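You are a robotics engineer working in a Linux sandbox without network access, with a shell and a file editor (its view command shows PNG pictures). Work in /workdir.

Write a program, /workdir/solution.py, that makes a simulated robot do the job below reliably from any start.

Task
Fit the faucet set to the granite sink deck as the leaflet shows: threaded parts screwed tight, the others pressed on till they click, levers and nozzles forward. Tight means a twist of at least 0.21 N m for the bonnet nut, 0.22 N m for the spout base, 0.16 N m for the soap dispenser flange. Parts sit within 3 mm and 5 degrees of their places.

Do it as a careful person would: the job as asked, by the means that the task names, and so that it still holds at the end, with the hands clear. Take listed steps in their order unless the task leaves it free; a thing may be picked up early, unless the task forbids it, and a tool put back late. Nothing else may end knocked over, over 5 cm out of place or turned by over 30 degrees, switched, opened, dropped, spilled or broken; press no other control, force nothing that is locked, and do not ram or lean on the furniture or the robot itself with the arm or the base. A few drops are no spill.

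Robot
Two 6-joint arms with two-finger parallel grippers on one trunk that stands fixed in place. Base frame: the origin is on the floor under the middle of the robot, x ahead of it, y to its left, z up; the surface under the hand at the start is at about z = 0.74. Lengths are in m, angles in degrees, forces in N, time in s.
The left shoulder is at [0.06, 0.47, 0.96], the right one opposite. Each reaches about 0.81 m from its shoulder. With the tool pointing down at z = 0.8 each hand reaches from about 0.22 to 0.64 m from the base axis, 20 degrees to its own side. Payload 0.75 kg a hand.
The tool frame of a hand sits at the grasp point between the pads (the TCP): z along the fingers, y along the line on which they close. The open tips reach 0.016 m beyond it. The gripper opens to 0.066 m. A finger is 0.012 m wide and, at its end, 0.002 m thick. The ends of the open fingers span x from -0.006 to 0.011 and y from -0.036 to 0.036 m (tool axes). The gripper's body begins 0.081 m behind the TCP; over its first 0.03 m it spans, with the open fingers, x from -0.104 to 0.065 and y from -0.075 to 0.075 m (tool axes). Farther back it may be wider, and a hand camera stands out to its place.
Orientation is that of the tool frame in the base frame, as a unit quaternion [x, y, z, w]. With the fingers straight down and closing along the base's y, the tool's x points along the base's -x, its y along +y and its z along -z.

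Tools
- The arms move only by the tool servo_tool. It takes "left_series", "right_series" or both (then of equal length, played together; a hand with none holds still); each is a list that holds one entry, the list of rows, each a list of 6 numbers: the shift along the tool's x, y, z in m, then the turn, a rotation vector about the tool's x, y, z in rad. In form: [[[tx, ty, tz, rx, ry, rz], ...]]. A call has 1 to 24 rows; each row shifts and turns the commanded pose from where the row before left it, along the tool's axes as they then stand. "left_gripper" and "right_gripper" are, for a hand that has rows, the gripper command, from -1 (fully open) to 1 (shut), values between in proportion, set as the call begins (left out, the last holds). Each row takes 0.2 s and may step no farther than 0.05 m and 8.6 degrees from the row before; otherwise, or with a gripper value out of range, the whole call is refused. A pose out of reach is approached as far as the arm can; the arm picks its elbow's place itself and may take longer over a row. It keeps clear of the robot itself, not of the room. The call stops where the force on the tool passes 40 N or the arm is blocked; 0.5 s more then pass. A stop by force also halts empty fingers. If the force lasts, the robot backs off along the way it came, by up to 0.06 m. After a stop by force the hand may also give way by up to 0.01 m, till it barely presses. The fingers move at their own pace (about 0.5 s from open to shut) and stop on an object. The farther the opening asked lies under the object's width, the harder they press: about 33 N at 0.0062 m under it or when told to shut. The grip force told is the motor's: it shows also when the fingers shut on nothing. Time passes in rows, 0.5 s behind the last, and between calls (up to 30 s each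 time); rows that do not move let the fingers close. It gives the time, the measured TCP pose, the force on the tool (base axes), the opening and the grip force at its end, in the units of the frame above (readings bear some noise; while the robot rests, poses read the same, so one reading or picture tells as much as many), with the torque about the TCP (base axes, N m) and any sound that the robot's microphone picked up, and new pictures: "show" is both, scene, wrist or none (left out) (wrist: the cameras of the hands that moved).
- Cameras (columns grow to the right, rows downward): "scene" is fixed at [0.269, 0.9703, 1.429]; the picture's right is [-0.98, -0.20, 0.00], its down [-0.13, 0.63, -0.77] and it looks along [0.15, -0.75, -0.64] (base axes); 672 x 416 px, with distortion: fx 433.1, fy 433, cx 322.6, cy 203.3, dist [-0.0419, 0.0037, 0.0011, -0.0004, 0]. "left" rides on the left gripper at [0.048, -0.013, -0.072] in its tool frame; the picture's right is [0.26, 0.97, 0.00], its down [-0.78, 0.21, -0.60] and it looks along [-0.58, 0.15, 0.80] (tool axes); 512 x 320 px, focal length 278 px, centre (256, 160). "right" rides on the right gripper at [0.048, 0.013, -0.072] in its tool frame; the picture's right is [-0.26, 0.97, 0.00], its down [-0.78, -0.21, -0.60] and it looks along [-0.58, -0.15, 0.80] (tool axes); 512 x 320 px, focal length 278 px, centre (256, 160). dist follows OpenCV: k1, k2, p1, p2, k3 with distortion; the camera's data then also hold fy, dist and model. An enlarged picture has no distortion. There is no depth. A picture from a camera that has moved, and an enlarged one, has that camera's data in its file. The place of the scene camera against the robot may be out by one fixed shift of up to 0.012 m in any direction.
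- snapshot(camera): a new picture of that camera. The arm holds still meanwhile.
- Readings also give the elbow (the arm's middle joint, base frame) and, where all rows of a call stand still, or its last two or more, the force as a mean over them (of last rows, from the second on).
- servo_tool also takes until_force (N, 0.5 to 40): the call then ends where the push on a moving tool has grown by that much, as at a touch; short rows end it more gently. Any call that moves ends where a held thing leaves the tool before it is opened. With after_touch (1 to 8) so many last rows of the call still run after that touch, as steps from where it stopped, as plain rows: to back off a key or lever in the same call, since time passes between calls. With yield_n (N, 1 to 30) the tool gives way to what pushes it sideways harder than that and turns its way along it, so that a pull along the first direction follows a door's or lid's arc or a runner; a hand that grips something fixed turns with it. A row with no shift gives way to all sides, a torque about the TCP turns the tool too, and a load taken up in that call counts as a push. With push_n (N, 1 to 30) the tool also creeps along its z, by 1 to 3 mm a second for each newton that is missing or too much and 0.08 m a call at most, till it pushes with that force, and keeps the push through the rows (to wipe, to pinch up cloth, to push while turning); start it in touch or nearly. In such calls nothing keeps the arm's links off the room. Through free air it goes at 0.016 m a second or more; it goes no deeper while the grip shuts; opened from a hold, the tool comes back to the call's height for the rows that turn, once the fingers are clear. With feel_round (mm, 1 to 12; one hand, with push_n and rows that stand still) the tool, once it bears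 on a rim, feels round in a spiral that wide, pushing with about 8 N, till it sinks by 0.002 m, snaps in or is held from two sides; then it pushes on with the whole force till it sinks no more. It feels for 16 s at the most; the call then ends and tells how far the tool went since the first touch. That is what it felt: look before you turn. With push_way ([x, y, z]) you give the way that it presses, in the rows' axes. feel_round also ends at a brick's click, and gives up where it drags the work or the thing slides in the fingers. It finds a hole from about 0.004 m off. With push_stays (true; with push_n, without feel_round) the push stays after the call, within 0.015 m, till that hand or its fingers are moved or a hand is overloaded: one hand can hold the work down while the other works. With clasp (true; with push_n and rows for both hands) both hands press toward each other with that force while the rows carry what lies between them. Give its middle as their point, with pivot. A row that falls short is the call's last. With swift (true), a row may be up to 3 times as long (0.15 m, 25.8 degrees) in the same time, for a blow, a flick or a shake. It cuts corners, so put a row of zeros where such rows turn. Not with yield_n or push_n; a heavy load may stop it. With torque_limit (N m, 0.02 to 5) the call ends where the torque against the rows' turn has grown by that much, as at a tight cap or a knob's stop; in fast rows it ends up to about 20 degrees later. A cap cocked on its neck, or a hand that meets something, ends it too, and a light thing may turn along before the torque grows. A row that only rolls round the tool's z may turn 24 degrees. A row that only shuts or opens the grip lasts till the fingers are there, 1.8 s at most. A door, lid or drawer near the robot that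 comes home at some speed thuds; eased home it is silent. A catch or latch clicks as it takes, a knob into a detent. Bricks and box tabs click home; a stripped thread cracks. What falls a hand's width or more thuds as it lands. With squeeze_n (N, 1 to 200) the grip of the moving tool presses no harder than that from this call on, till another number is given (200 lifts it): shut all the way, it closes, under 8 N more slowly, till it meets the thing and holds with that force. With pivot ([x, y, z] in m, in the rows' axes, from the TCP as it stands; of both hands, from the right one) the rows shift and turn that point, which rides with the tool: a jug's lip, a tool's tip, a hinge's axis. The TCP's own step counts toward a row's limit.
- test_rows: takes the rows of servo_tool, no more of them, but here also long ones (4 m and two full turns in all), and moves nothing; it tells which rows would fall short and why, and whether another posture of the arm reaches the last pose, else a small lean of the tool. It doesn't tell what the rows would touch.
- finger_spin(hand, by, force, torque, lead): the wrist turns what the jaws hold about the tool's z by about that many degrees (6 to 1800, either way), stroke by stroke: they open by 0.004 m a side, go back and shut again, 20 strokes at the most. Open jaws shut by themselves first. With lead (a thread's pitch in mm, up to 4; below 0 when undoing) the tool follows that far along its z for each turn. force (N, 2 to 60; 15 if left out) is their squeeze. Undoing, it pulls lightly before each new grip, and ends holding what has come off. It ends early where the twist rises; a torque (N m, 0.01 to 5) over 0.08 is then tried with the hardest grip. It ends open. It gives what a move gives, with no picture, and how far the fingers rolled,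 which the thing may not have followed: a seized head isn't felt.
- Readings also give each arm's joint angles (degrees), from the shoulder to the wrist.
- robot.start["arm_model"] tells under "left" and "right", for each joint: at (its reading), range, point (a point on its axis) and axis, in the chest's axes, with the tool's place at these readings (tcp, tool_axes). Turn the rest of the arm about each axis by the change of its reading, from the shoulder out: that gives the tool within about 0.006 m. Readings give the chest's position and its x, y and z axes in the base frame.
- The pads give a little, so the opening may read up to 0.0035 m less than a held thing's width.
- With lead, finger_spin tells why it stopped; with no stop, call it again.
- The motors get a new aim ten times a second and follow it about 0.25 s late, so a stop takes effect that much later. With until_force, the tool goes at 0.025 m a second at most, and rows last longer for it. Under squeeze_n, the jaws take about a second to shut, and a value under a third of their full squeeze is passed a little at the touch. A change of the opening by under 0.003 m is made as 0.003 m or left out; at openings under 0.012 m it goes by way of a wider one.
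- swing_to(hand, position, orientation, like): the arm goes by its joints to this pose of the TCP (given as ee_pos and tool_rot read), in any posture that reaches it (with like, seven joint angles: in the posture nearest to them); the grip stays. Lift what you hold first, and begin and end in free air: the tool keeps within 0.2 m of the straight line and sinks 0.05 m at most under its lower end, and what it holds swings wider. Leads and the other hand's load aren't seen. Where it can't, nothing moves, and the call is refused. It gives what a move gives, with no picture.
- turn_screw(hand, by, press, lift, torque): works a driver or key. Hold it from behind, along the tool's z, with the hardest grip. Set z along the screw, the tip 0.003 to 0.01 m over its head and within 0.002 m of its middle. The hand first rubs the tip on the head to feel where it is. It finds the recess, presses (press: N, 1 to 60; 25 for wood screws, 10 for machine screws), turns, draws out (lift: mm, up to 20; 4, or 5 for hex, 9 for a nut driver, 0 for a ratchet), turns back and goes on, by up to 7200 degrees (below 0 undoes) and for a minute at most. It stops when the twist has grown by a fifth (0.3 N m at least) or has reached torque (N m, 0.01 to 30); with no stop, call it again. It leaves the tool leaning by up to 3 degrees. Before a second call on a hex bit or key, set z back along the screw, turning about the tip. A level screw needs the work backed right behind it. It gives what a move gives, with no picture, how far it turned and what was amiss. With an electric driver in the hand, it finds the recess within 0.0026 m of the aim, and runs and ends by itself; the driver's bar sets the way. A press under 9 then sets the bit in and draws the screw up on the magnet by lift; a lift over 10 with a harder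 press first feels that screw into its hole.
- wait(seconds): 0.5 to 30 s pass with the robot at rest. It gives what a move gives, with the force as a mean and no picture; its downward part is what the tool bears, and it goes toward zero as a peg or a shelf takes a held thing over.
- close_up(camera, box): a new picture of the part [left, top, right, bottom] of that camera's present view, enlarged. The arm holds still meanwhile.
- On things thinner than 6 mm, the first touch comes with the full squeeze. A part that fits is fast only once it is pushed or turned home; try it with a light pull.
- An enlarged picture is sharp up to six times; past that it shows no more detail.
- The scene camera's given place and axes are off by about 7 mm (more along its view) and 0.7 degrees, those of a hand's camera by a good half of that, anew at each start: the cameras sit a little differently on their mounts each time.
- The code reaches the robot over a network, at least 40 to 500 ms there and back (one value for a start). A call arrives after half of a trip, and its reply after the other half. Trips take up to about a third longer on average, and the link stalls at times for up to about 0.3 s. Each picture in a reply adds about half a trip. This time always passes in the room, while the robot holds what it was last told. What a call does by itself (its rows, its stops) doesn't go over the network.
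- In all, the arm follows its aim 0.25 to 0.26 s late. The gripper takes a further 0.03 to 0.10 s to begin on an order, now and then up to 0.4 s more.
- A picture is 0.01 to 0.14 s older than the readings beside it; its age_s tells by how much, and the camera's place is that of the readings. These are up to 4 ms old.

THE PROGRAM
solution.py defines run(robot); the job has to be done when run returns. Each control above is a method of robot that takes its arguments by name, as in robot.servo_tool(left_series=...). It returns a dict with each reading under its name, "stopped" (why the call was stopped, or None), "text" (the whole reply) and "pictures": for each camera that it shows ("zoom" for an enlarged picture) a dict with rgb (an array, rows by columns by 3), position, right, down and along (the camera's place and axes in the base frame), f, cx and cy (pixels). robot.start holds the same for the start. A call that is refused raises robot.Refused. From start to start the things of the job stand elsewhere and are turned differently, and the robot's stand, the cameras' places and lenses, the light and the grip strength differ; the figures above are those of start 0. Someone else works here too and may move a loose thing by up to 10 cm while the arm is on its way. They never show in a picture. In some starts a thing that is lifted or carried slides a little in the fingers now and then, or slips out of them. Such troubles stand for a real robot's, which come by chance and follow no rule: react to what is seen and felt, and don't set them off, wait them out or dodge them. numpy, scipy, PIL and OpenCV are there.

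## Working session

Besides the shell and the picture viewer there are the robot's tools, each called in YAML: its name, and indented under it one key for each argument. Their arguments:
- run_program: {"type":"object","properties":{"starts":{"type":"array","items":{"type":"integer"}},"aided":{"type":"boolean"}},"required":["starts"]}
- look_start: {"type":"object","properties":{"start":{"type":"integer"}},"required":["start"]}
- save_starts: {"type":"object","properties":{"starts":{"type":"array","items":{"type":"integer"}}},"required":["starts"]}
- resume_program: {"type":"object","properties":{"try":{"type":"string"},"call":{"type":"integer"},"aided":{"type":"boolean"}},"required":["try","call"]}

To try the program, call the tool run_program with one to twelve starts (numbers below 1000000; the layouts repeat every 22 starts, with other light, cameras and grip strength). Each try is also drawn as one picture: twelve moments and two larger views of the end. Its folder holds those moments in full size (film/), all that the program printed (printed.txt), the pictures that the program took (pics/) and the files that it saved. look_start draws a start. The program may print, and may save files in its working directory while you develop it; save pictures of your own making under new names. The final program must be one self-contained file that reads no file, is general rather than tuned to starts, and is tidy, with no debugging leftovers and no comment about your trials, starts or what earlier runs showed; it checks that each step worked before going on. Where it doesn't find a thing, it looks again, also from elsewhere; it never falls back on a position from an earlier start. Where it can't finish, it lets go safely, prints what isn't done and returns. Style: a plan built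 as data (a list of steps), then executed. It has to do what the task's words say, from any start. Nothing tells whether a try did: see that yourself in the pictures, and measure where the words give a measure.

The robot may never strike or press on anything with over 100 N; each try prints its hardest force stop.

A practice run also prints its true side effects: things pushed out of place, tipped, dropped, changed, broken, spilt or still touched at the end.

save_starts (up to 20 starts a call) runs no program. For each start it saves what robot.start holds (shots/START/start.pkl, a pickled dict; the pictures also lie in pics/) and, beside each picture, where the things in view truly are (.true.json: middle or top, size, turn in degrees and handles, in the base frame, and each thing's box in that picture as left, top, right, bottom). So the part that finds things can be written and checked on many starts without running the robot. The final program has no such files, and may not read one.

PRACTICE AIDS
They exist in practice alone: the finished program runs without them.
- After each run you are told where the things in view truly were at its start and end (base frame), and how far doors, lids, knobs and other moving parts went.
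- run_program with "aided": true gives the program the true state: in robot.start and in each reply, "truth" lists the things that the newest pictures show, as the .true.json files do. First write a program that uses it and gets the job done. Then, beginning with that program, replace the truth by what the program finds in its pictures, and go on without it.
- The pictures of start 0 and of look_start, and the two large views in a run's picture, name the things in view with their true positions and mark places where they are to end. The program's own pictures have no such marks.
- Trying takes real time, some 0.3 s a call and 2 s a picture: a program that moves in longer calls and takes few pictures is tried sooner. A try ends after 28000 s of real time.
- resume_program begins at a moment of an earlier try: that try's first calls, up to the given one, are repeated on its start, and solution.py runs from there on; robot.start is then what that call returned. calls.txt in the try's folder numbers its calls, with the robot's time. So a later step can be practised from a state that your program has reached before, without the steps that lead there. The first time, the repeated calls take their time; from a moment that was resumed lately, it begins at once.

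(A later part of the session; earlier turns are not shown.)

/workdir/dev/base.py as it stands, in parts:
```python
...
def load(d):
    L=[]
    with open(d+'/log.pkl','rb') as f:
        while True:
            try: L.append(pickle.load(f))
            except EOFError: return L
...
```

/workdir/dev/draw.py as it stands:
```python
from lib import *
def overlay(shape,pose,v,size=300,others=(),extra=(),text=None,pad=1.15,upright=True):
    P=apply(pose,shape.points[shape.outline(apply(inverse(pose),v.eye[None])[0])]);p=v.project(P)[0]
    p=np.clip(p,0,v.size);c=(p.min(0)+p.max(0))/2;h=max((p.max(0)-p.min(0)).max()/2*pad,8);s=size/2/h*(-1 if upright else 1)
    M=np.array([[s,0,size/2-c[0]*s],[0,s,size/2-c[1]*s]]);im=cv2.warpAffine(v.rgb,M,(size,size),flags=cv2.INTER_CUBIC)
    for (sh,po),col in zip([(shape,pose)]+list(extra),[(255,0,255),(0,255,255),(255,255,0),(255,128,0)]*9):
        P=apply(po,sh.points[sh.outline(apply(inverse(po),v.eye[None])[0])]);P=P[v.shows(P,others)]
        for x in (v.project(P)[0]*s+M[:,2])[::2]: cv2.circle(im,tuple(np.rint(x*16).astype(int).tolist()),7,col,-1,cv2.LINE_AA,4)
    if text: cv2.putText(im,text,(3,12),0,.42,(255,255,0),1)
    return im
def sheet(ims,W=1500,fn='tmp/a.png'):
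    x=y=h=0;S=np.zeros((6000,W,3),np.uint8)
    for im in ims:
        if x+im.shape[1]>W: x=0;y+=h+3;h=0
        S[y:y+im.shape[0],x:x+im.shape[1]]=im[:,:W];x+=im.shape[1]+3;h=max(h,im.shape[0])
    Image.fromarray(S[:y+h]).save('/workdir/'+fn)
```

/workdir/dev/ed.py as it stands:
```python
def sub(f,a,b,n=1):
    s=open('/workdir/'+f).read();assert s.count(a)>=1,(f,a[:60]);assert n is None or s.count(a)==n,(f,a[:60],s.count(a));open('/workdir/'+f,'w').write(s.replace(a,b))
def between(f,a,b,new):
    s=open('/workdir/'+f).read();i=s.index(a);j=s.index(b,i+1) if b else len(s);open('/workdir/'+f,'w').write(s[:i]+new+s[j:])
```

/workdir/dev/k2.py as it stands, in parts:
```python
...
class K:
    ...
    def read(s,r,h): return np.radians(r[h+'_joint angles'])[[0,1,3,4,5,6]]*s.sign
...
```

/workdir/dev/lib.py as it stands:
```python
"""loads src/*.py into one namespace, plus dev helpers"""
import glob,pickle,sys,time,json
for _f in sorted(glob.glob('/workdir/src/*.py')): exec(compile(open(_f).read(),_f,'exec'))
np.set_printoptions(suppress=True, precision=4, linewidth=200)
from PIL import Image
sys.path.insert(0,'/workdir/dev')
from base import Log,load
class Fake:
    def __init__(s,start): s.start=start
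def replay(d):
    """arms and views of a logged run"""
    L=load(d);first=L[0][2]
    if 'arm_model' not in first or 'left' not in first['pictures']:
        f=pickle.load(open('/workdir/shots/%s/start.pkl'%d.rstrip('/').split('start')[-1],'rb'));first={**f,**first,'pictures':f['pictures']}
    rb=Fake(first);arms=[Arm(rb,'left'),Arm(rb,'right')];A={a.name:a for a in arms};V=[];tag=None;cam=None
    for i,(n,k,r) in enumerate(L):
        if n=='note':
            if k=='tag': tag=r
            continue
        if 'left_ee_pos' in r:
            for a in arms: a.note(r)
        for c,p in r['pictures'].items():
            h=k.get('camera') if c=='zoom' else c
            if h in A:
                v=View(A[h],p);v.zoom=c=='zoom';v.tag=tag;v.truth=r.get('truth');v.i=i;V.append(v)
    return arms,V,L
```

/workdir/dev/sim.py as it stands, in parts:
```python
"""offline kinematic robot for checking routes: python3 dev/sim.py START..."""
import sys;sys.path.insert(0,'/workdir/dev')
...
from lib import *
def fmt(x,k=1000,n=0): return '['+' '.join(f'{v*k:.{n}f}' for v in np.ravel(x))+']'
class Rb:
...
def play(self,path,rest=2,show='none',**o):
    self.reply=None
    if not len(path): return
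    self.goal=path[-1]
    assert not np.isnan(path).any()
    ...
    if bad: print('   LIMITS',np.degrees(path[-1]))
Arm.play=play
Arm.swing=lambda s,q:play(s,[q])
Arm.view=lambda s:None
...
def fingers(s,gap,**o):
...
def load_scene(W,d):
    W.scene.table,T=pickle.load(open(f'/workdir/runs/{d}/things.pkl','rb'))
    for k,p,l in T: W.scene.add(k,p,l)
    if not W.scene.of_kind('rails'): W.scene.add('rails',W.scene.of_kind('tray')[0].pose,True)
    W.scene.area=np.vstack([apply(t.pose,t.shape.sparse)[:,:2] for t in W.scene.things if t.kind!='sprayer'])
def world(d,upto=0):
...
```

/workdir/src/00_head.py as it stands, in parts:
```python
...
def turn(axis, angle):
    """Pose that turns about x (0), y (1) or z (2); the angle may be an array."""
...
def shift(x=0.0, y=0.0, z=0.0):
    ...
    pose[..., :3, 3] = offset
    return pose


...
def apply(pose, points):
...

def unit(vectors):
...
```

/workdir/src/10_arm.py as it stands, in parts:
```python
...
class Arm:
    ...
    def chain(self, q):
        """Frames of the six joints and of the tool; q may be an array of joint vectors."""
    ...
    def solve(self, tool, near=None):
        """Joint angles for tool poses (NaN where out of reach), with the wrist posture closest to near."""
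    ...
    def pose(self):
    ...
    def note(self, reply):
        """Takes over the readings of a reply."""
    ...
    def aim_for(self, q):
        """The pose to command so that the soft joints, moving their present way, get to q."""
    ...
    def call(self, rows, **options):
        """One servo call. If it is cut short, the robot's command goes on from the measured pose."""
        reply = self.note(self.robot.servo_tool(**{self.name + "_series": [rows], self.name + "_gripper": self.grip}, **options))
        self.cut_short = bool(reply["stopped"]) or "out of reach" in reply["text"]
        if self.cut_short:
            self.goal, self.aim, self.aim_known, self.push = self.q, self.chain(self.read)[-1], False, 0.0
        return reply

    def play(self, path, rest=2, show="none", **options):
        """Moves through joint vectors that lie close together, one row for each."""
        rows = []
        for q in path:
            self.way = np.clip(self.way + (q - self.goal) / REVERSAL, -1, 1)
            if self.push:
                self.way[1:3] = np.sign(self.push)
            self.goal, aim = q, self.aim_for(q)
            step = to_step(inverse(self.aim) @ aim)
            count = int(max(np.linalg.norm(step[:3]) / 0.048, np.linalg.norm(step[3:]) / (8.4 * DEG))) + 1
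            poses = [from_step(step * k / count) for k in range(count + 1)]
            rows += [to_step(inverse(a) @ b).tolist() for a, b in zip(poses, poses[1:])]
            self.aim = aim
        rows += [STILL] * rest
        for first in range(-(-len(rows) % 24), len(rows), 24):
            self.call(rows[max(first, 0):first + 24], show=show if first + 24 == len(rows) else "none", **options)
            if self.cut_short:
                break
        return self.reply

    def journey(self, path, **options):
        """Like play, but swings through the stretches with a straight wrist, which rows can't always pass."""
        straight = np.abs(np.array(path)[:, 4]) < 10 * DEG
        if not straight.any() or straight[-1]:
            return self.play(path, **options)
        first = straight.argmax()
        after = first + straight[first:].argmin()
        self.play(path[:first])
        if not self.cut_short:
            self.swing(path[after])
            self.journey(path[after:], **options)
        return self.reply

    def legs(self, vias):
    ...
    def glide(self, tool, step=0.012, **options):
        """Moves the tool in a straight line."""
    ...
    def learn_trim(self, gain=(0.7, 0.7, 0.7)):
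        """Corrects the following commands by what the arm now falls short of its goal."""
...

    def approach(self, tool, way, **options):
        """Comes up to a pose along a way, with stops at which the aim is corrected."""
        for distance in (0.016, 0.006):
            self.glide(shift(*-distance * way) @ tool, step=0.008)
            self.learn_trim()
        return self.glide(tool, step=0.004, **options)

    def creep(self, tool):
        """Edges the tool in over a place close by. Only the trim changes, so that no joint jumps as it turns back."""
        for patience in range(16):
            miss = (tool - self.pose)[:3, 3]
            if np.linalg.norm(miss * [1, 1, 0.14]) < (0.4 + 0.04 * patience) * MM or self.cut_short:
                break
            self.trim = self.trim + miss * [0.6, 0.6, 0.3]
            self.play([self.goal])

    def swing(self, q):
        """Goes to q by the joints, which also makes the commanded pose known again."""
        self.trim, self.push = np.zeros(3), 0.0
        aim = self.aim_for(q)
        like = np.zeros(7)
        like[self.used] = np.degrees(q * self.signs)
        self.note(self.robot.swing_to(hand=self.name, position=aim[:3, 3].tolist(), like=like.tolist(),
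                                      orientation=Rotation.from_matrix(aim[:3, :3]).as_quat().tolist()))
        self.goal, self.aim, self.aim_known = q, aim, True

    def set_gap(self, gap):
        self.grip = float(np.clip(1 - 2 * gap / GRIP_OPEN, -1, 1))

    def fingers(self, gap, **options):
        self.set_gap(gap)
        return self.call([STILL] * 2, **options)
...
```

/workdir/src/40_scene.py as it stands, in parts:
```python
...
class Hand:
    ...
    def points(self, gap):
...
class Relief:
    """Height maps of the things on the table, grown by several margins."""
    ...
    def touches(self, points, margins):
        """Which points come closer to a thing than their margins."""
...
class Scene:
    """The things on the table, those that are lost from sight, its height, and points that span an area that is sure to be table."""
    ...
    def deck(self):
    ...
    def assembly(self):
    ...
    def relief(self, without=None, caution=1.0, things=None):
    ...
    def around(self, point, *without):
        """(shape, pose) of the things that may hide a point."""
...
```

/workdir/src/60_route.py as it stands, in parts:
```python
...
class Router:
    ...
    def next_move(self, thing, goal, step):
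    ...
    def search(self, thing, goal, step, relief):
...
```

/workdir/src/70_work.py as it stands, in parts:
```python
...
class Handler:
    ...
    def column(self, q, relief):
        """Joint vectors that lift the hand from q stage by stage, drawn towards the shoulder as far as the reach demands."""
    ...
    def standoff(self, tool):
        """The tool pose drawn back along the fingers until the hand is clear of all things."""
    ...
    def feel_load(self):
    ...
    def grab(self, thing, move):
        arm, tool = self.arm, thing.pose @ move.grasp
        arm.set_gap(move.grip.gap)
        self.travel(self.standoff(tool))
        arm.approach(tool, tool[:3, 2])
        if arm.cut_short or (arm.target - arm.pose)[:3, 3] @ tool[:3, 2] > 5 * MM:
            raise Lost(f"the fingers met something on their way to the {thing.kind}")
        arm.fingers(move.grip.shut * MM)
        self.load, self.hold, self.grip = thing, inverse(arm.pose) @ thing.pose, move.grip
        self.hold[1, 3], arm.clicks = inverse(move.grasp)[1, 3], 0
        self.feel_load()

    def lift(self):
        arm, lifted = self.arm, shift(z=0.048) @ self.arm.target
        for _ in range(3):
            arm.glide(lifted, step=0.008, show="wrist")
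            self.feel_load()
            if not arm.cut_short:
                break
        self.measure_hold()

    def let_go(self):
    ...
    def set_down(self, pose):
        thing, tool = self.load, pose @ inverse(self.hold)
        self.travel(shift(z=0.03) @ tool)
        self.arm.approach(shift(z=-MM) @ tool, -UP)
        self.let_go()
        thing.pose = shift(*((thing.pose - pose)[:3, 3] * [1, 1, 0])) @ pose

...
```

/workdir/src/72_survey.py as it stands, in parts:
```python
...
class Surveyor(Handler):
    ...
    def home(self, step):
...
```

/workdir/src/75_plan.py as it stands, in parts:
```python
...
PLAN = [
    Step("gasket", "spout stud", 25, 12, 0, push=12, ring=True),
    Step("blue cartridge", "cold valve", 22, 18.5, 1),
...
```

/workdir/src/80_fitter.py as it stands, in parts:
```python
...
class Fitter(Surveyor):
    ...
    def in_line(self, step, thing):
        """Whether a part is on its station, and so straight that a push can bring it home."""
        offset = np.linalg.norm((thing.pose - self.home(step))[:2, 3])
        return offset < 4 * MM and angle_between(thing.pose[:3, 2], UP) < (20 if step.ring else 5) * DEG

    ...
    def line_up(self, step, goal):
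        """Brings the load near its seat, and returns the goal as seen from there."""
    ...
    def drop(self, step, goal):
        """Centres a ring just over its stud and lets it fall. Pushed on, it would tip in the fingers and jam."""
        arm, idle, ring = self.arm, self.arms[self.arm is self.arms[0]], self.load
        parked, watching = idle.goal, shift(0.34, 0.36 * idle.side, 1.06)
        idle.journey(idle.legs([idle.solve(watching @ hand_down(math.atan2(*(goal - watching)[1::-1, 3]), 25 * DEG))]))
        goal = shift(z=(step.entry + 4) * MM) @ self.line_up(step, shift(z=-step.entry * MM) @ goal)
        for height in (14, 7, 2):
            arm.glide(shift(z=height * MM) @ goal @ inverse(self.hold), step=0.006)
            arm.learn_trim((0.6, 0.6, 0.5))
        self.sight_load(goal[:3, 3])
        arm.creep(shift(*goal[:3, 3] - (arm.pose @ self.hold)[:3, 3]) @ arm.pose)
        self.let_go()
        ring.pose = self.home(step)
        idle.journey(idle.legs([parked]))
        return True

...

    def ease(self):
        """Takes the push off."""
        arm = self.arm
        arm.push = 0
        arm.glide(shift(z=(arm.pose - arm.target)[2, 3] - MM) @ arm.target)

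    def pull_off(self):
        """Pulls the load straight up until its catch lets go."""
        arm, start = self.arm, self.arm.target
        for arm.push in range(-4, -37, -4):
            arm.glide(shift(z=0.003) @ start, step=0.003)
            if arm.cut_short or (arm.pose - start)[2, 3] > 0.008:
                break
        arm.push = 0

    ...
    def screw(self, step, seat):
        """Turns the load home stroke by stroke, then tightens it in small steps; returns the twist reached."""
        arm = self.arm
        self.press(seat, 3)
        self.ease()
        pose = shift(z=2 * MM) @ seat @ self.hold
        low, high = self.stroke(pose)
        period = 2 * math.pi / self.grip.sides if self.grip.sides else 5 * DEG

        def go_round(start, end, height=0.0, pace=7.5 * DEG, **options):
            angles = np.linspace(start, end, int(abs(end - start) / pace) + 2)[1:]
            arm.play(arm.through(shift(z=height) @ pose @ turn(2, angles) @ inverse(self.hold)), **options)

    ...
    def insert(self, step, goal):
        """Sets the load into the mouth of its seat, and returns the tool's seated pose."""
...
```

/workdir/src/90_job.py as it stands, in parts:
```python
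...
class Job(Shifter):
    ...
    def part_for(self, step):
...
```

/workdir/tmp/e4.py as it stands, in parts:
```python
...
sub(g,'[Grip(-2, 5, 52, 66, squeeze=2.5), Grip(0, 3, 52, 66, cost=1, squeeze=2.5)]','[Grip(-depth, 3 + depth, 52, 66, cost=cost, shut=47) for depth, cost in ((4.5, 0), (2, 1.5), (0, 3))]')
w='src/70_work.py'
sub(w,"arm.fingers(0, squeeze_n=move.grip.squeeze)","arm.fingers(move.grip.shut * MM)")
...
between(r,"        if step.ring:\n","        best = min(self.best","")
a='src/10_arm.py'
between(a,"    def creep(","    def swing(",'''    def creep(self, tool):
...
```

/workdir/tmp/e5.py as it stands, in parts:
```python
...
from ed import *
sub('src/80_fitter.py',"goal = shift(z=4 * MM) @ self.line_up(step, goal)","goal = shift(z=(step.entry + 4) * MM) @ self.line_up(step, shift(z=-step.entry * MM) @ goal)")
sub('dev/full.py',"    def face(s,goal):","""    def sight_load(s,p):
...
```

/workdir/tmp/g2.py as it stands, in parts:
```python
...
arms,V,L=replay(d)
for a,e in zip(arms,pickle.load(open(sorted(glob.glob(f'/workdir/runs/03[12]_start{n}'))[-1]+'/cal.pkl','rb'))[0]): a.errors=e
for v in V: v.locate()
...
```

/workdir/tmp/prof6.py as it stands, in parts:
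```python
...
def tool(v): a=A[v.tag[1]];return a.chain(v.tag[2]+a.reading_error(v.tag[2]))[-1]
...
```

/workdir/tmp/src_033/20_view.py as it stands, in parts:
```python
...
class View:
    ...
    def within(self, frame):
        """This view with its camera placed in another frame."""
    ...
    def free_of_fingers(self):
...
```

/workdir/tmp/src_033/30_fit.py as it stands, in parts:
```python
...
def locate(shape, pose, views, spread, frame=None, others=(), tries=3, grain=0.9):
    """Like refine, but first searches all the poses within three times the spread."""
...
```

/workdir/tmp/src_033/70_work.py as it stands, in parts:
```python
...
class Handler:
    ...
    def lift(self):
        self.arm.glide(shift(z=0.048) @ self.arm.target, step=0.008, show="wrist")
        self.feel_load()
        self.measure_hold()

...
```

```bash
cd /workdir; cat > tmp/g3.py <<'E'
import sys,re;sys.path.insert(0,'/workdir/dev')
from lib import *
for n in (0,1,3,7,10):
    d=f'/workdir/runs/038_start{n}';L=load(d)
    out=open(d+'/out.txt').read().split('\n')
    at={int(l.split()[0]):np.array(re.search(r'at \[(.*?)\]',l).group(1).split(),float) for l in out if re.match(r'\d+ t\d+',l)}
    st=open(d+'/steps.txt').read().split('\n')
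    fin=[t for t in L[-1][2]['truth'] if 'gasket' in t['name']] or [t for x in L[::-1] if x[0]!='note' for t in x[2].get('truth') or [] if 'gasket' in t['name']]
    stud=np.array(fin[0]['centre'])*1e3
    for i,l in enumerate(st):
        if 'sighted' in l:
            k=int(re.search(r'#(\d+)',l).group(1));k2=int(re.search(r'#(\d+)',st[i+1]).group(1))
            tr=[np.array(t['centre'])*1e3 for t in L[k][2]['truth'] if 'gasket' in t['name']][0]
            a=at[k-1] if k-1 in at else at[k-2]
            after=[np.array(t['centre'])*1e3 for x in L[k2+1:k2+7] if x[0]!='note' for t in x[2].get('truth') or [] if 'gasket' in t['name']]
            print(n,'true offset at drop',np.round((tr+at[k2]-a-stud)[:2],1),'during opening',np.round(at[k2+1]-at[k2],1),st[i+1][2:],'|',st[i+2][-32:],'after',(after[-1]-stud)[:2] if after else '')
E
OMP_NUM_THREADS=1 python3 tmp/g3.py | cut -c1-230; python3 - <<'E'
import json
print([t for t in json.load(open('/workdir/shots/0/pics/000_scene.true.json')) if 'gasket' in str(t)][:1] if isinstance(json.load(open('/workdir/shots/0/pics/000_scene.true.json')),list) else '')
E
```

```text
0 true offset at drop [267.6 505.8] during opening [-0.1  0.7  0.3] drop #32 lean 0.5 at [-0.1 -0.5 28.4] gap 0.0481 |  0.0 lean 0 | true foot 0 tilt 0 after [0. 0.]
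1 true offset at drop [279.7 515.4] during opening [ 0.6 -0.2  2.6] drop #48 lean 1.9 at [-0.1 -0.1 26.9] gap 0.0496 |  0.0 lean 1 | true foot 0 tilt 0 after [0. 0.]
3 true offset at drop [189.3 571.3] during opening [-0.1  0.  -0.1] drop #30 lean 0.4 at [0.3 -0.2 28.6] gap 0.0476 |  0.0 lean 1 | true foot 0 tilt 0 after [0. 0.]
7 true offset at drop [-0.1 -0.6] during opening [0.1 0.1 0.2] drop #36 lean 0.4 at [0.2 -0.4 26.6] gap 0.0454 | .0 lean 24 | true foot 8 tilt 23 after [ 0. -1.]
7 true offset at drop [1.2 0. ] during opening [-0.2  0.3  0.2] drop #75 lean 0.4 at [0.4 -0.4 31.2] gap 0.0504 | .0 lean 21 | true foot 7 tilt 21 after [1. 0.]
7 true offset at drop [ 0.8 -0.2] during opening [-0.1 -0.1 -0.2] drop #111 lean 1.3 at [-0.1 -0.0 28.4] gap 0.0507 |  0.0 lean 0 | true foot 0 tilt 0 after [0. 0.]
10 true offset at drop [248.7 497.3] during opening [0.1 0.  0.2] drop #48 lean 1.2 at [-0.5 0.0 27.5] gap 0.0459 | .0 lean 19 | true foot 9 tilt 18 after [1. 1.]
10 true offset at drop [248.7 498.1] during opening [-0.1 -0.4  0. ] drop #98 lean 1.3 at [-0.5 -0.6 29.8] gap 0.0498 |  0.0 lean 0 | true foot 0 tilt 0 after [0. 0.]
```

View /workdir/runs/038_start5/sheet00.jpg

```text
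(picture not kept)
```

```bash
cd /workdir; cat > tmp/g4.py <<'E'
import sys,re;sys.path.insert(0,'/workdir/dev')
from lib import *
from draw import overlay,sheet
def fmt(x,k=1000,n=1): return '['+' '.join(f'{v*k:.{n}f}' for v in np.ravel(x))+']'
S=Scene();ims=[]
for n in (0,1,3,7,10):
    d=f'/workdir/runs/038_start{n}';arms,V,L=replay(d);src=sorted(glob.glob(f'/workdir/runs/03[12]_start{n}'))[-1]
    for a,e in zip(arms,pickle.load(open(src+'/cal.pkl','rb'))[0]): a.errors=e
    for v in V: v.locate();v.clear=v.free_of_fingers()
    S.things=[]
    for k,p,l in pickle.load(open(src+'/things.pkl','rb'))[1]: S.add(k,p,l)
    st=open(d+'/steps.txt').read().split('\n');out=open(d+'/out.txt').read().split('\n')
    for i,l in enumerate(st):
        if 'sighted' not in l: continue
        k=int(re.search(r'#(\d+)',l).group(1));vs=[v for v in V if v.i<=k][-4:]
        vs=[v for v in vs if v.zoom][-2:]
        near=min(vs,key=lambda v:v.gap);far=max(vs,key=lambda v:v.gap)
        top=(S.deck.pose@shift(0,-.04,.029))[:3,3];ring=S.shapes['gasket']
        y=near.tool[:3,1];sq=near.gap/.052
        guess=shift(*top)@turn(2,math.atan2(y[1],y[0])-math.pi/2)@np.diag([1,sq,1,1]);r=[]
        for v in (near,far):
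            fr=shift(*top);fr[:3,:3]=v.pose[:3,:3]
            e,s=locate(S.assembly(),np.eye(4),[v],(2,2,2,.1,.1,.1),fr,[(ring,guess)]);w=v.within(e)
            p,s2=locate(ring,guess,[w],(2,2,2 if v is near else .3,1.5,1.5,1.5),fr,S.around(top),tries=5)
            sight=unit(top-w.eye);across=unit(np.cross(UP,sight));off=p[:3,3]-top
            r.append((across,off@across));print(n,'near' if v is near else 'far ',f'deck {s:.2f} ring {s2:.2f} bearing {math.degrees(math.atan2(sight[1],sight[0])):.0f} across {off@across*1e3:.2f} off',fmt(off))
            if v is far: ims.append(overlay(ring,p,w,size=370,others=S.around(top),extra=[(S.shapes['spout stud'],S.deck.pose@shift(0,-.04))],text=f'{n} {k}',pad=1.3))
        o=np.linalg.solve(np.array([a[:2] for a,_ in r]),[b for _,b in r])
        at={int(l.split()[0]):np.array(re.search(r'at \[(.*?)\]',l).group(1).split(),float) for l in out if re.match(r'\d+ t\d+',l)}
        k2=int(re.search(r'#(\d+)',st[i+1]).group(1))
        print('   => offset',fmt(o),'at drop',fmt(o+(at[k2+1]*MM-near.tool[:3,3])[:2]),st[i+1][11:],st[i+2][-8:])
sheet(ims)
E
OMP_NUM_THREADS=1 python3 tmp/g4.py | cut -c1-200
```

```text
0 near deck 0.51 ring 0.81 bearing 23 across 0.40 off [-0.5 0.2 -0.2]
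0 far  deck 0.41 ring 0.31 bearing 61 across 1.10 off [-1.1 0.4 -0.7]
   => offset [-1.3 -0.1] at drop [-0.1 0.2] lean 0.5 at [-0.1 -0.5 28.4] gap 0.0481 0 tilt 0
1 near deck 0.55 ring 0.84 bearing -23 across 0.46 off [0.2 0.4 2.2]
1 far  deck 0.38 ring 0.51 bearing 60 across -1.58 off [1.1 -1.2 -0.4]
   => offset [1.7 -0.2] at drop [-0.3 -0.2] lean 1.9 at [-0.1 -0.1 26.9] gap 0.0496 0 tilt 0
3 near deck 0.44 ring 0.51 bearing 53 across 1.51 off [-1.3 0.7 -0.7]
3 far  deck 0.29 ring 0.39 bearing 70 across 1.53 off [-1.5 0.4 -0.6]
   => offset [-1.4 0.7] at drop [-0.2 -0.3] lean 0.4 at [0.3 -0.2 28.6] gap 0.0476 0 tilt 0
7 near deck 0.46 ring 0.73 bearing -0 across 0.62 off [-1.5 0.6 1.0]
7 far  deck 0.32 ring 0.26 bearing -56 across -0.81 off [-0.4 -0.8 0.5]
   => offset [-1.4 0.6] at drop [0.6 0.2] lean 0.4 at [0.2 -0.4 26.6] gap 0.0454  tilt 23
7 near deck 0.57 ring 0.79 bearing 30 across -1.06 off [-0.7 -1.6 1.5]
7 far  deck 0.40 ring 0.36 bearing -56 across 0.21 off [0.6 -0.5 1.4]
   => offset [0.8 -0.8] at drop [0.8 0.5] lean 0.4 at [0.4 -0.4 31.2] gap 0.0504  tilt 21
7 near deck 0.35 ring 0.70 bearing -5 across -1.08 off [-1.2 -1.0 -1.5]
7 far  deck 0.26 ring 0.31 bearing -56 across 4.21 off [3.0 3.1 -0.5]
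   => offset [6.2 -1.6] at drop [1.8 -1.9]  lean 1.3 at [-0.1 -0.0 28.4] gap 0.0507 0 tilt 0
10 near deck 0.57 ring 0.80 bearing -26 across 0.86 off [-0.1 1.0 2.5]
10 far  deck 0.45 ring 0.43 bearing 62 across -0.11 off [0.3 0.3 0.7]
   => offset [0.5 0.7] at drop [-0.5 -0.1] lean 1.2 at [-0.5 0.0 27.5] gap 0.0459  tilt 18
10 near deck 0.60 ring 0.78 bearing -25 across 1.03 off [-0.2 1.2 1.6]
10 far  deck 0.43 ring 0.41 bearing 62 across -2.14 off [1.5 -1.7 -0.9]
   => offset [2.4 -0.0] at drop [-0.5 -0.7] lean 1.3 at [-0.5 -0.6 29.8] gap 0.0498 0 tilt 0
```

View /workdir/tmp/a.png

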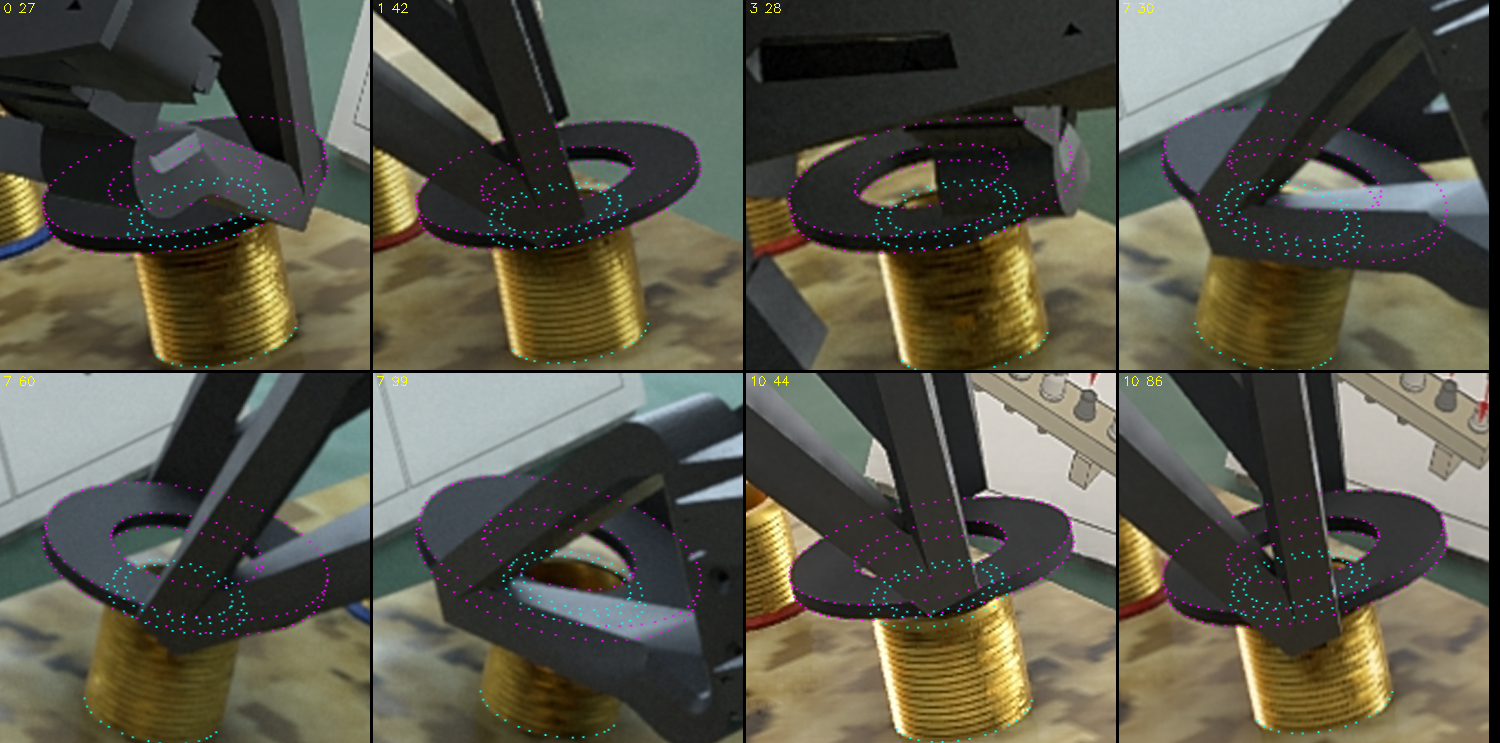

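```bash
cd /workdir; cat > tmp/e6.py <<'E'
import sys;sys.path.insert(0,'/workdir/dev')
from ed import *
a='src/10_arm.py'
sub(a,'''    def play(self, path, rest=2, show="none", **options):
        """Moves through joint vectors that lie close together, one row for each."""
        rows = []
''','''    def play(self, path, rest=2, show="none", resumes=3, **options):
        """Moves through joint vectors that lie close together, one row for each.

        A soft load may seem to leave the fingers for a moment; unless they then close further, the move goes on.
        """
        rows, gap = [], self.gap
''')
sub(a,'''                break
        return self.reply

    def journey''','''                break
        if resumes and "left the tool" in (self.reply["stopped"] or "") and abs(self.gap - gap) < 2.5 * MM:
            path = np.vstack([self.goal, *path])
            nearest = np.abs(path[1:] - self.goal).max(1).argmin() + 1
            return self.play(path[nearest:], rest, show, resumes - 1, **options)
        return self.reply

    def journey''')
sub(a,'''            path = np.vstack([self.goal, *path])
            nearest = np.abs(path[1:] - self.goal).max(1).argmin() + 1
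''','''            nearest = np.abs(np.subtract(path, self.goal)).max(1).argmin()
''')
sub(a,'''        if not self.cut_short:
            self.swing(path[after])
            self.journey(path[after:], **options)
        return self.reply
''','''        if self.cut_short:
            return self.reply
        if not self.swing(path[after]):
            return self.play(path[first:], **options)
        return self.journey(path[after:], **options)
''')
between(a,"    def swing(","    def set_gap",'''    def swing(self, q):
        """Goes to q by the joints, which also makes the commanded pose known again; returns False if that is refused."""
        self.trim, self.push = np.zeros(3), 0.0
        aim = self.aim_for(q)
        like = np.zeros(7)
        like[self.used] = np.degrees(q * self.signs)
        try:
            self.note(self.robot.swing_to(hand=self.name, position=aim[:3, 3].tolist(), like=like.tolist(),
                                          orientation=Rotation.from_matrix(aim[:3, :3]).as_quat().tolist()))
        except self.robot.Refused:
            return False
        self.goal, self.aim, self.aim_known = q, aim, True
        return True

''')
sub(a,'''        """Comes up to a pose along a way, with stops at which the aim is corrected."""
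        for distance in (0.016, 0.006):
            self.glide(shift(*-distance * way) @ tool, step=0.008)
            self.learn_trim()
        return self.glide(tool, step=0.004, **options)
''','''        """Comes up to a pose along a way, with stops at which the aim is corrected; returns False if something holds the tool back."""
        for distance in (0.016, 0.006, 0):
            self.glide(shift(*-distance * way) @ tool, step=0.008 if distance else 0.004)
            if self.cut_short or (self.target - self.pose)[:3, 3] @ way > 5 * MM + distance / 8:
                return False
            if distance:
                self.learn_trim()
        return True

    def ease(self):
        """Takes a downward push off."""
        self.push = 0
        self.glide(shift(z=(self.pose - self.target)[2, 3] - MM) @ self.target)
''')
sub(a,"def approach(self, tool, way, **options):","def approach(self, tool, way):")
sub(a,"np.linalg.norm(miss * [1, 1, 0.14]) < (0.4 + 0.04 * patience) * MM","np.linalg.norm(miss * [1, 1, 0.1]) < (0.3 + 0.035 * patience) * MM")
w='src/70_work.py'
sub(w,"""        arm.approach(tool, tool[:3, 2])
        if arm.cut_short or (arm.target - arm.pose)[:3, 3] @ tool[:3, 2] > 5 * MM:
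""","""        if not arm.approach(tool, tool[:3, 2]):
""")
sub(w,"""        self.arm.approach(shift(z=-MM) @ tool, -UP)
        self.let_go()""","""        if not self.arm.approach(shift(z=-MM) @ tool, -UP):
            self.arm.ease()
        self.let_go()""")
sub(w,"""        arm, lifted = self.arm, shift(z=0.048) @ self.arm.target
        for _ in range(3):
            arm.glide(lifted, step=0.008, show="wrist")
            self.feel_load()
            if not arm.cut_short:
                break
""","""        self.arm.glide(shift(z=0.048) @ self.arm.target, step=0.008, show="wrist")
        self.feel_load()
""")
sub(w,"""        arm.fingers(move.grip.shut * MM)
""","""        for _ in range(3 if move.grip.shut else 1):
            arm.fingers(move.grip.shut * MM)
""")
f='src/80_fitter.py'
between(f,"    def ease(self):","    def pull_off","")
sub(f,"self.ease()","arm.ease()",None)
sub(f,"""        goal = shift(z=(step.entry + 4) * MM) @ self.line_up(step, shift(z=-step.entry * MM) @ goal)
""","""        goal = shift(z=(step.entry + 4) * MM) @ self.line_up(step, shift(z=-step.entry * MM) @ goal)
        slack = (self.grip.width - 1.2) * MM - arm.gap
        if slack > 2 * MM:
            arm.set_gap(self.grip.shut * MM + slack)
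""")
sub(f,"(20 if step.ring else 5)","(16 if step.ring else 5)")
sub('dev/sim.py',"Arm.swing=lambda s,q:play(s,[q])","Arm.swing=lambda s,q:play(s,[q]) or True")
E
python3 tmp/e6.py; grep -n "ease()" src/*.py; grep -n "Refused" dev/base.py; cat tmp/q3.py | head -30; grep -n "== 1 \|== 0 \|== 8 \|== 9 \|== 11\|== 12\|== 3 \|== 4 " tmp/sim*.txt | cut -c1-10 | tail -20
```

```text
src/70_work.py:222:            self.arm.ease()
src/80_fitter.py:163:        arm.ease()
src/80_fitter.py:216:            arm.ease()
src/80_fitter.py:238:        arm.ease()
12:        s.r=robot; s.start=robot.start; s.Refused=robot.Refused; s.f=open('log.pkl','wb'); s.n=0
from q1 import *
def why(W,t,top=8,pose=None):
    g=W.router.grasps(t);hand=W.scene.hand;pose=t.pose if pose is None else pose
    rels={o:Relief(W.scene.table,[o],0) for o in W.scene.things if o is not t and np.linalg.norm(o.middle-pose[:3,3])<.35+o.shape.radius}
    for a in W.arms:
        tools=pose@g.poses;c=g.costs+posture_costs(a,tools);c[-tools[...,2,2]<math.cos(g.grips[0].steepest*DEG)]=np.inf;out=[]
        for i in np.argwhere(np.isfinite(c)):
            i=tuple(i);P=apply(tools[i],hand.points(g.grips[i[0]].gap));hit={}
            for o,r in rels.items():
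                d=r.maps[(hand.margins,*r.cells(P))]-P[:,2]
                if d.max()>0: k=d.argmax();hit[o.kind]=(int((d>0).sum()),fmt(hand.points(g.grips[i[0]].gap)[k]))
            low=(P[:,2].min()-W.scene.table)*1e3
            out.append((sum(v[0] for v in hit.values())+max(-3-low,0)*3,i[0],round(SPINS[i[1]]/DEG),round(PITCHES[i[2]]/DEG),round(c[i],1),fmt(tools[i][:3,2],1,2),round(low),hit))
        print(a.name,len(out))
        for o in sorted(out,key=lambda x:x[0])[:top]: print('  ',*o)
if __name__=='__main__':
    W=world(int(sys.argv[1]),int(sys.argv[2]));s=PLAN[int(sys.argv[2])];t=part(W,s);a=W.arms[0];print(t.kind,fmt(t.pose[:3,3]),"deck",fmt(W.scene.deck.pose[:3,3]),"leaflet",fmt(W.scene.of_kind("leaflet")[0].pose[:3,3]),"goal",fmt(W.home(s)[:3,3]));why(W,t,3);print("at goal");why(W,t,2,W.home(s))
tmp/simA.t
tmp/simB.t
tmp/simC.t
tmp/simC.t
tmp/simC.t
tmp/simC.t
tmp/simC.t
tmp/simC.t
```

```bash
cd /workdir; grep -o "== [0-9]*\|[a-z ]*: [^;]*\(!!!!\|GLIDE\|UNCOMF\|vis0\.[0-2]\|NOTOP\)[^;]*;\|sprayer: [^;]*;" tmp/simC.txt | tr '\n' ' ' | sed 's/==/\n==/g' | cut -c1-420
```

```text
== 2 sprayer: l14> r10 r1 56s;  spout: l3 (GLIDE) 6s; 
== 3  pump: r5 (vis0.0) 10s; sprayer: l13> l10 l14 l14 r8 l7 l3 39s; 
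== 4 sprayer: l13 l16 r8 l8 l3 27s;  spout: l5 (GLIDE) 7s; 
== 5  pump: r4 (vis0.0) (look0.6) 2s; sprayer: [cover]l1 (DRAG -1 [34 0] -5 True) l13> r10 r0 38s; 
== 6 sprayer: l14> r10 r1 39s; 
== 7 sprayer: l15> r11 r1 42s;  spout: l7 (vis0.0) 10s; 
== 8  pump head: <fit mount next_move cheapest> !!!! there is no way to bring the pump head 4s; sprayer: l17> r10 r1 35s; 
== 9  pump: r8> r4 (vis0.0) (look0.6) 8s; sprayer: l13> r10 r17 r15 r13 r10 r9 r6 36s;  spout: l8 (GLIDE) 7s; 
== 10 sprayer: l14> r10 r4 34s;  spout: l3 (GLIDE) 6s; 
== 11  cover: l5 <fit mount grab grab travel> !!!! no free way 4s;  pump: r5 (vis0.0) 2s; sprayer: l13 r8 l1 24s; 
== 12  spout base: l5 <fit mount grab grab travel> !!!! no free way 1s; sprayer: l13> r11 r0 38s;  spout: l7 (vis0.0) 9s; 
== 13  cover: [cap]l1 (DRAG -1 [33 4] 0 True) l7 <fit mount grab grab travel> !!!! out of reach 7s; sprayer: l14> r10 r17 r6 r6 29s;  spout: l5 (GLIDE) 7s; 
== 14 sprayer: l14> r10 r1 38s; 
== 15  cover: l5 (vis0.2) 6s;  pump: r10> r4 (vis0.0) 9s; sprayer: l13> r10 r2 47s; 
== 16 sprayer: l17> r10 r1 36s; 
== 17  pump: r4 (vis0.0) (look0.6) 2s; sprayer: l21> r10 r1 29s; 
== 19 sprayer: l14> r11 r1 49s;  spout: l7 (vis0.0) 7s; 
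```

```bash
cd /workdir; cat > tmp/q6.py <<'E'
import sys;sys.path.insert(0,'/workdir/dev')
from sim import *
import sim
def hits(W,q,margin,without=None):
    a=W.arm;P=W.scene.hand.points(a.gap);Q=apply(a.chain(q)[-1],P);r={}
    for o in W.scene.things:
        if o is without: continue
        R=Relief(W.scene.table,[o],1);t=R.touches(Q,margin)
        if t.any(): r[o.kind]=(int(t.sum()),fmt(P[t][0]))
    return r,'low',round((Q[:,2].min()-W.scene.table)*1e3)
for n,k in ((11,13),(12,3)):
    W=world(n,k);s=PLAN[k];t=W.part_for(s);m=W.router.next_move(t,W.home(s),s);W.use(m.arm);a=W.arm
    T=t.pose@m.grasp;print(n,t.kind,fmt(t.middle),a.name,m.cost,m.grip.low,'tool z',fmt(T[:3,2],1,2),'q',fmt(a.solve(T),1/DEG));a.set_gap(m.grip.gap)
    for d in (0,.025,.04,.06,.08,.11):
        q=a.solve(T@shift(z=-d));print('  ',d,fmt(q,1/DEG),hits(W,q,2) if np.isfinite(q).all() else '')
    q=a.solve(W.standoff(T));print('  column',len(W.column(q,W.scene.relief())))
E
OMP_NUM_THREADS=1 python3 tmp/q6.py | cut -c1-220
```

```text
11 cover [320 220 760] left 4.968462520809925 27 tool z [0.67 -0.22 -0.71] q [-61 23 147 -50 -39 -4]
   0 [-61 23 147 -50 -39 -4] ({'cover': (98, '[-2 28 16]')}, 'low', 7)
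   0.025 [-64 18 151 -56 -38 -1] ({'deck': (23, '[44 -16 -92]'), 'air gap body': (23, '[44 -16 -92]'), 'hot valve': (23, '[44 -16 -92]'), 'spout stud': (23, '[44 -16 -92]'), 'cold valve': (23, '[44 -16 -92]'), 'sprayer h
   0.04 [-66 15 152 -60 -37 2] ({'deck': (54, '[33 -16 -92]'), 'air gap body': (54, '[33 -16 -92]'), 'hot valve': (54, '[33 -16 -92]'), 'spout stud': (54, '[33 -16 -92]'), 'cold valve': (54, '[33 -16 -92]'), 'sprayer hol
   0.06 [-69 10 154 114 37 -174] ({'deck': (59, '[33 0 -78]'), 'air gap body': (59, '[33 0 -78]'), 'hot valve': (59, '[33 0 -78]'), 'spout stud': (59, '[33 0 -78]'), 'cold valve': (59, '[33 0 -78]'), 'sprayer hole': (59,
   0.08 [-72 5 156 106 37 -168] ({'deck': (27, '[58 -24 -75]'), 'air gap body': (27, '[58 -24 -75]'), 'hot valve': (27, '[58 -24 -75]'), 'spout stud': (27, '[58 -24 -75]'), 'cold valve': (27, '[58 -24 -75]'), 'sprayer ho
   0.11 [-78 -3 158 93 38 -158] ({}, 'low', 85)
  column 1
12 spout base [316 269 759] left 4.869100328970787 14 tool z [0.32 -0.70 -0.64] q [-17 27 151 49 -49 -2]
   0 [-17 27 151 49 -49 -2] ({'spout base': (77, '[8 26 16]')}, 'low', 15)
   0.025 [-12 22 154 55 -48 -4] ({'spout base': (2, '[-2 26 16]')}, 'low', 31)
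   0.04 [-9 19 156 59 -47 -6] ({}, 'low', 40)
   0.06 [-5 14 158 -114 47 171] ({}, 'low', 53)
   0.08 [-1 10 160 -106 46 167] ({}, 'low', 66)
   0.11 [7 2 161 -93 47 158] ({}, 'low', 85)
  column 1
```

```bash
cd /workdir; wc -l src/*.py; ls runs | tail -30
```

```text
   102 src/00_head.py
   268 src/10_arm.py
   202 src/15_shapes.py
   187 src/20_view.py
   135 src/30_fit.py
   131 src/40_scene.py
   101 src/45_find.py
   159 src/50_grasp.py
   177 src/60_route.py
   232 src/70_work.py
   204 src/72_survey.py
    44 src/75_plan.py
   276 src/80_fitter.py
   103 src/85_deck.py
   108 src/90_job.py
  2429 total
033_start14
033_start16
033_start3
033_start7
034_start6
035_start0
035_start10
035_start14
035_start16
035_start3
035_start7
036_start0
036_start14
036_start16
036_start3
036_start5
036_start7
037_start0
037_start14
037_start16
037_start3
037_start5
038_start0
038_start1
038_start10
038_start14
038_start16
038_start3
038_start5
038_start7
```

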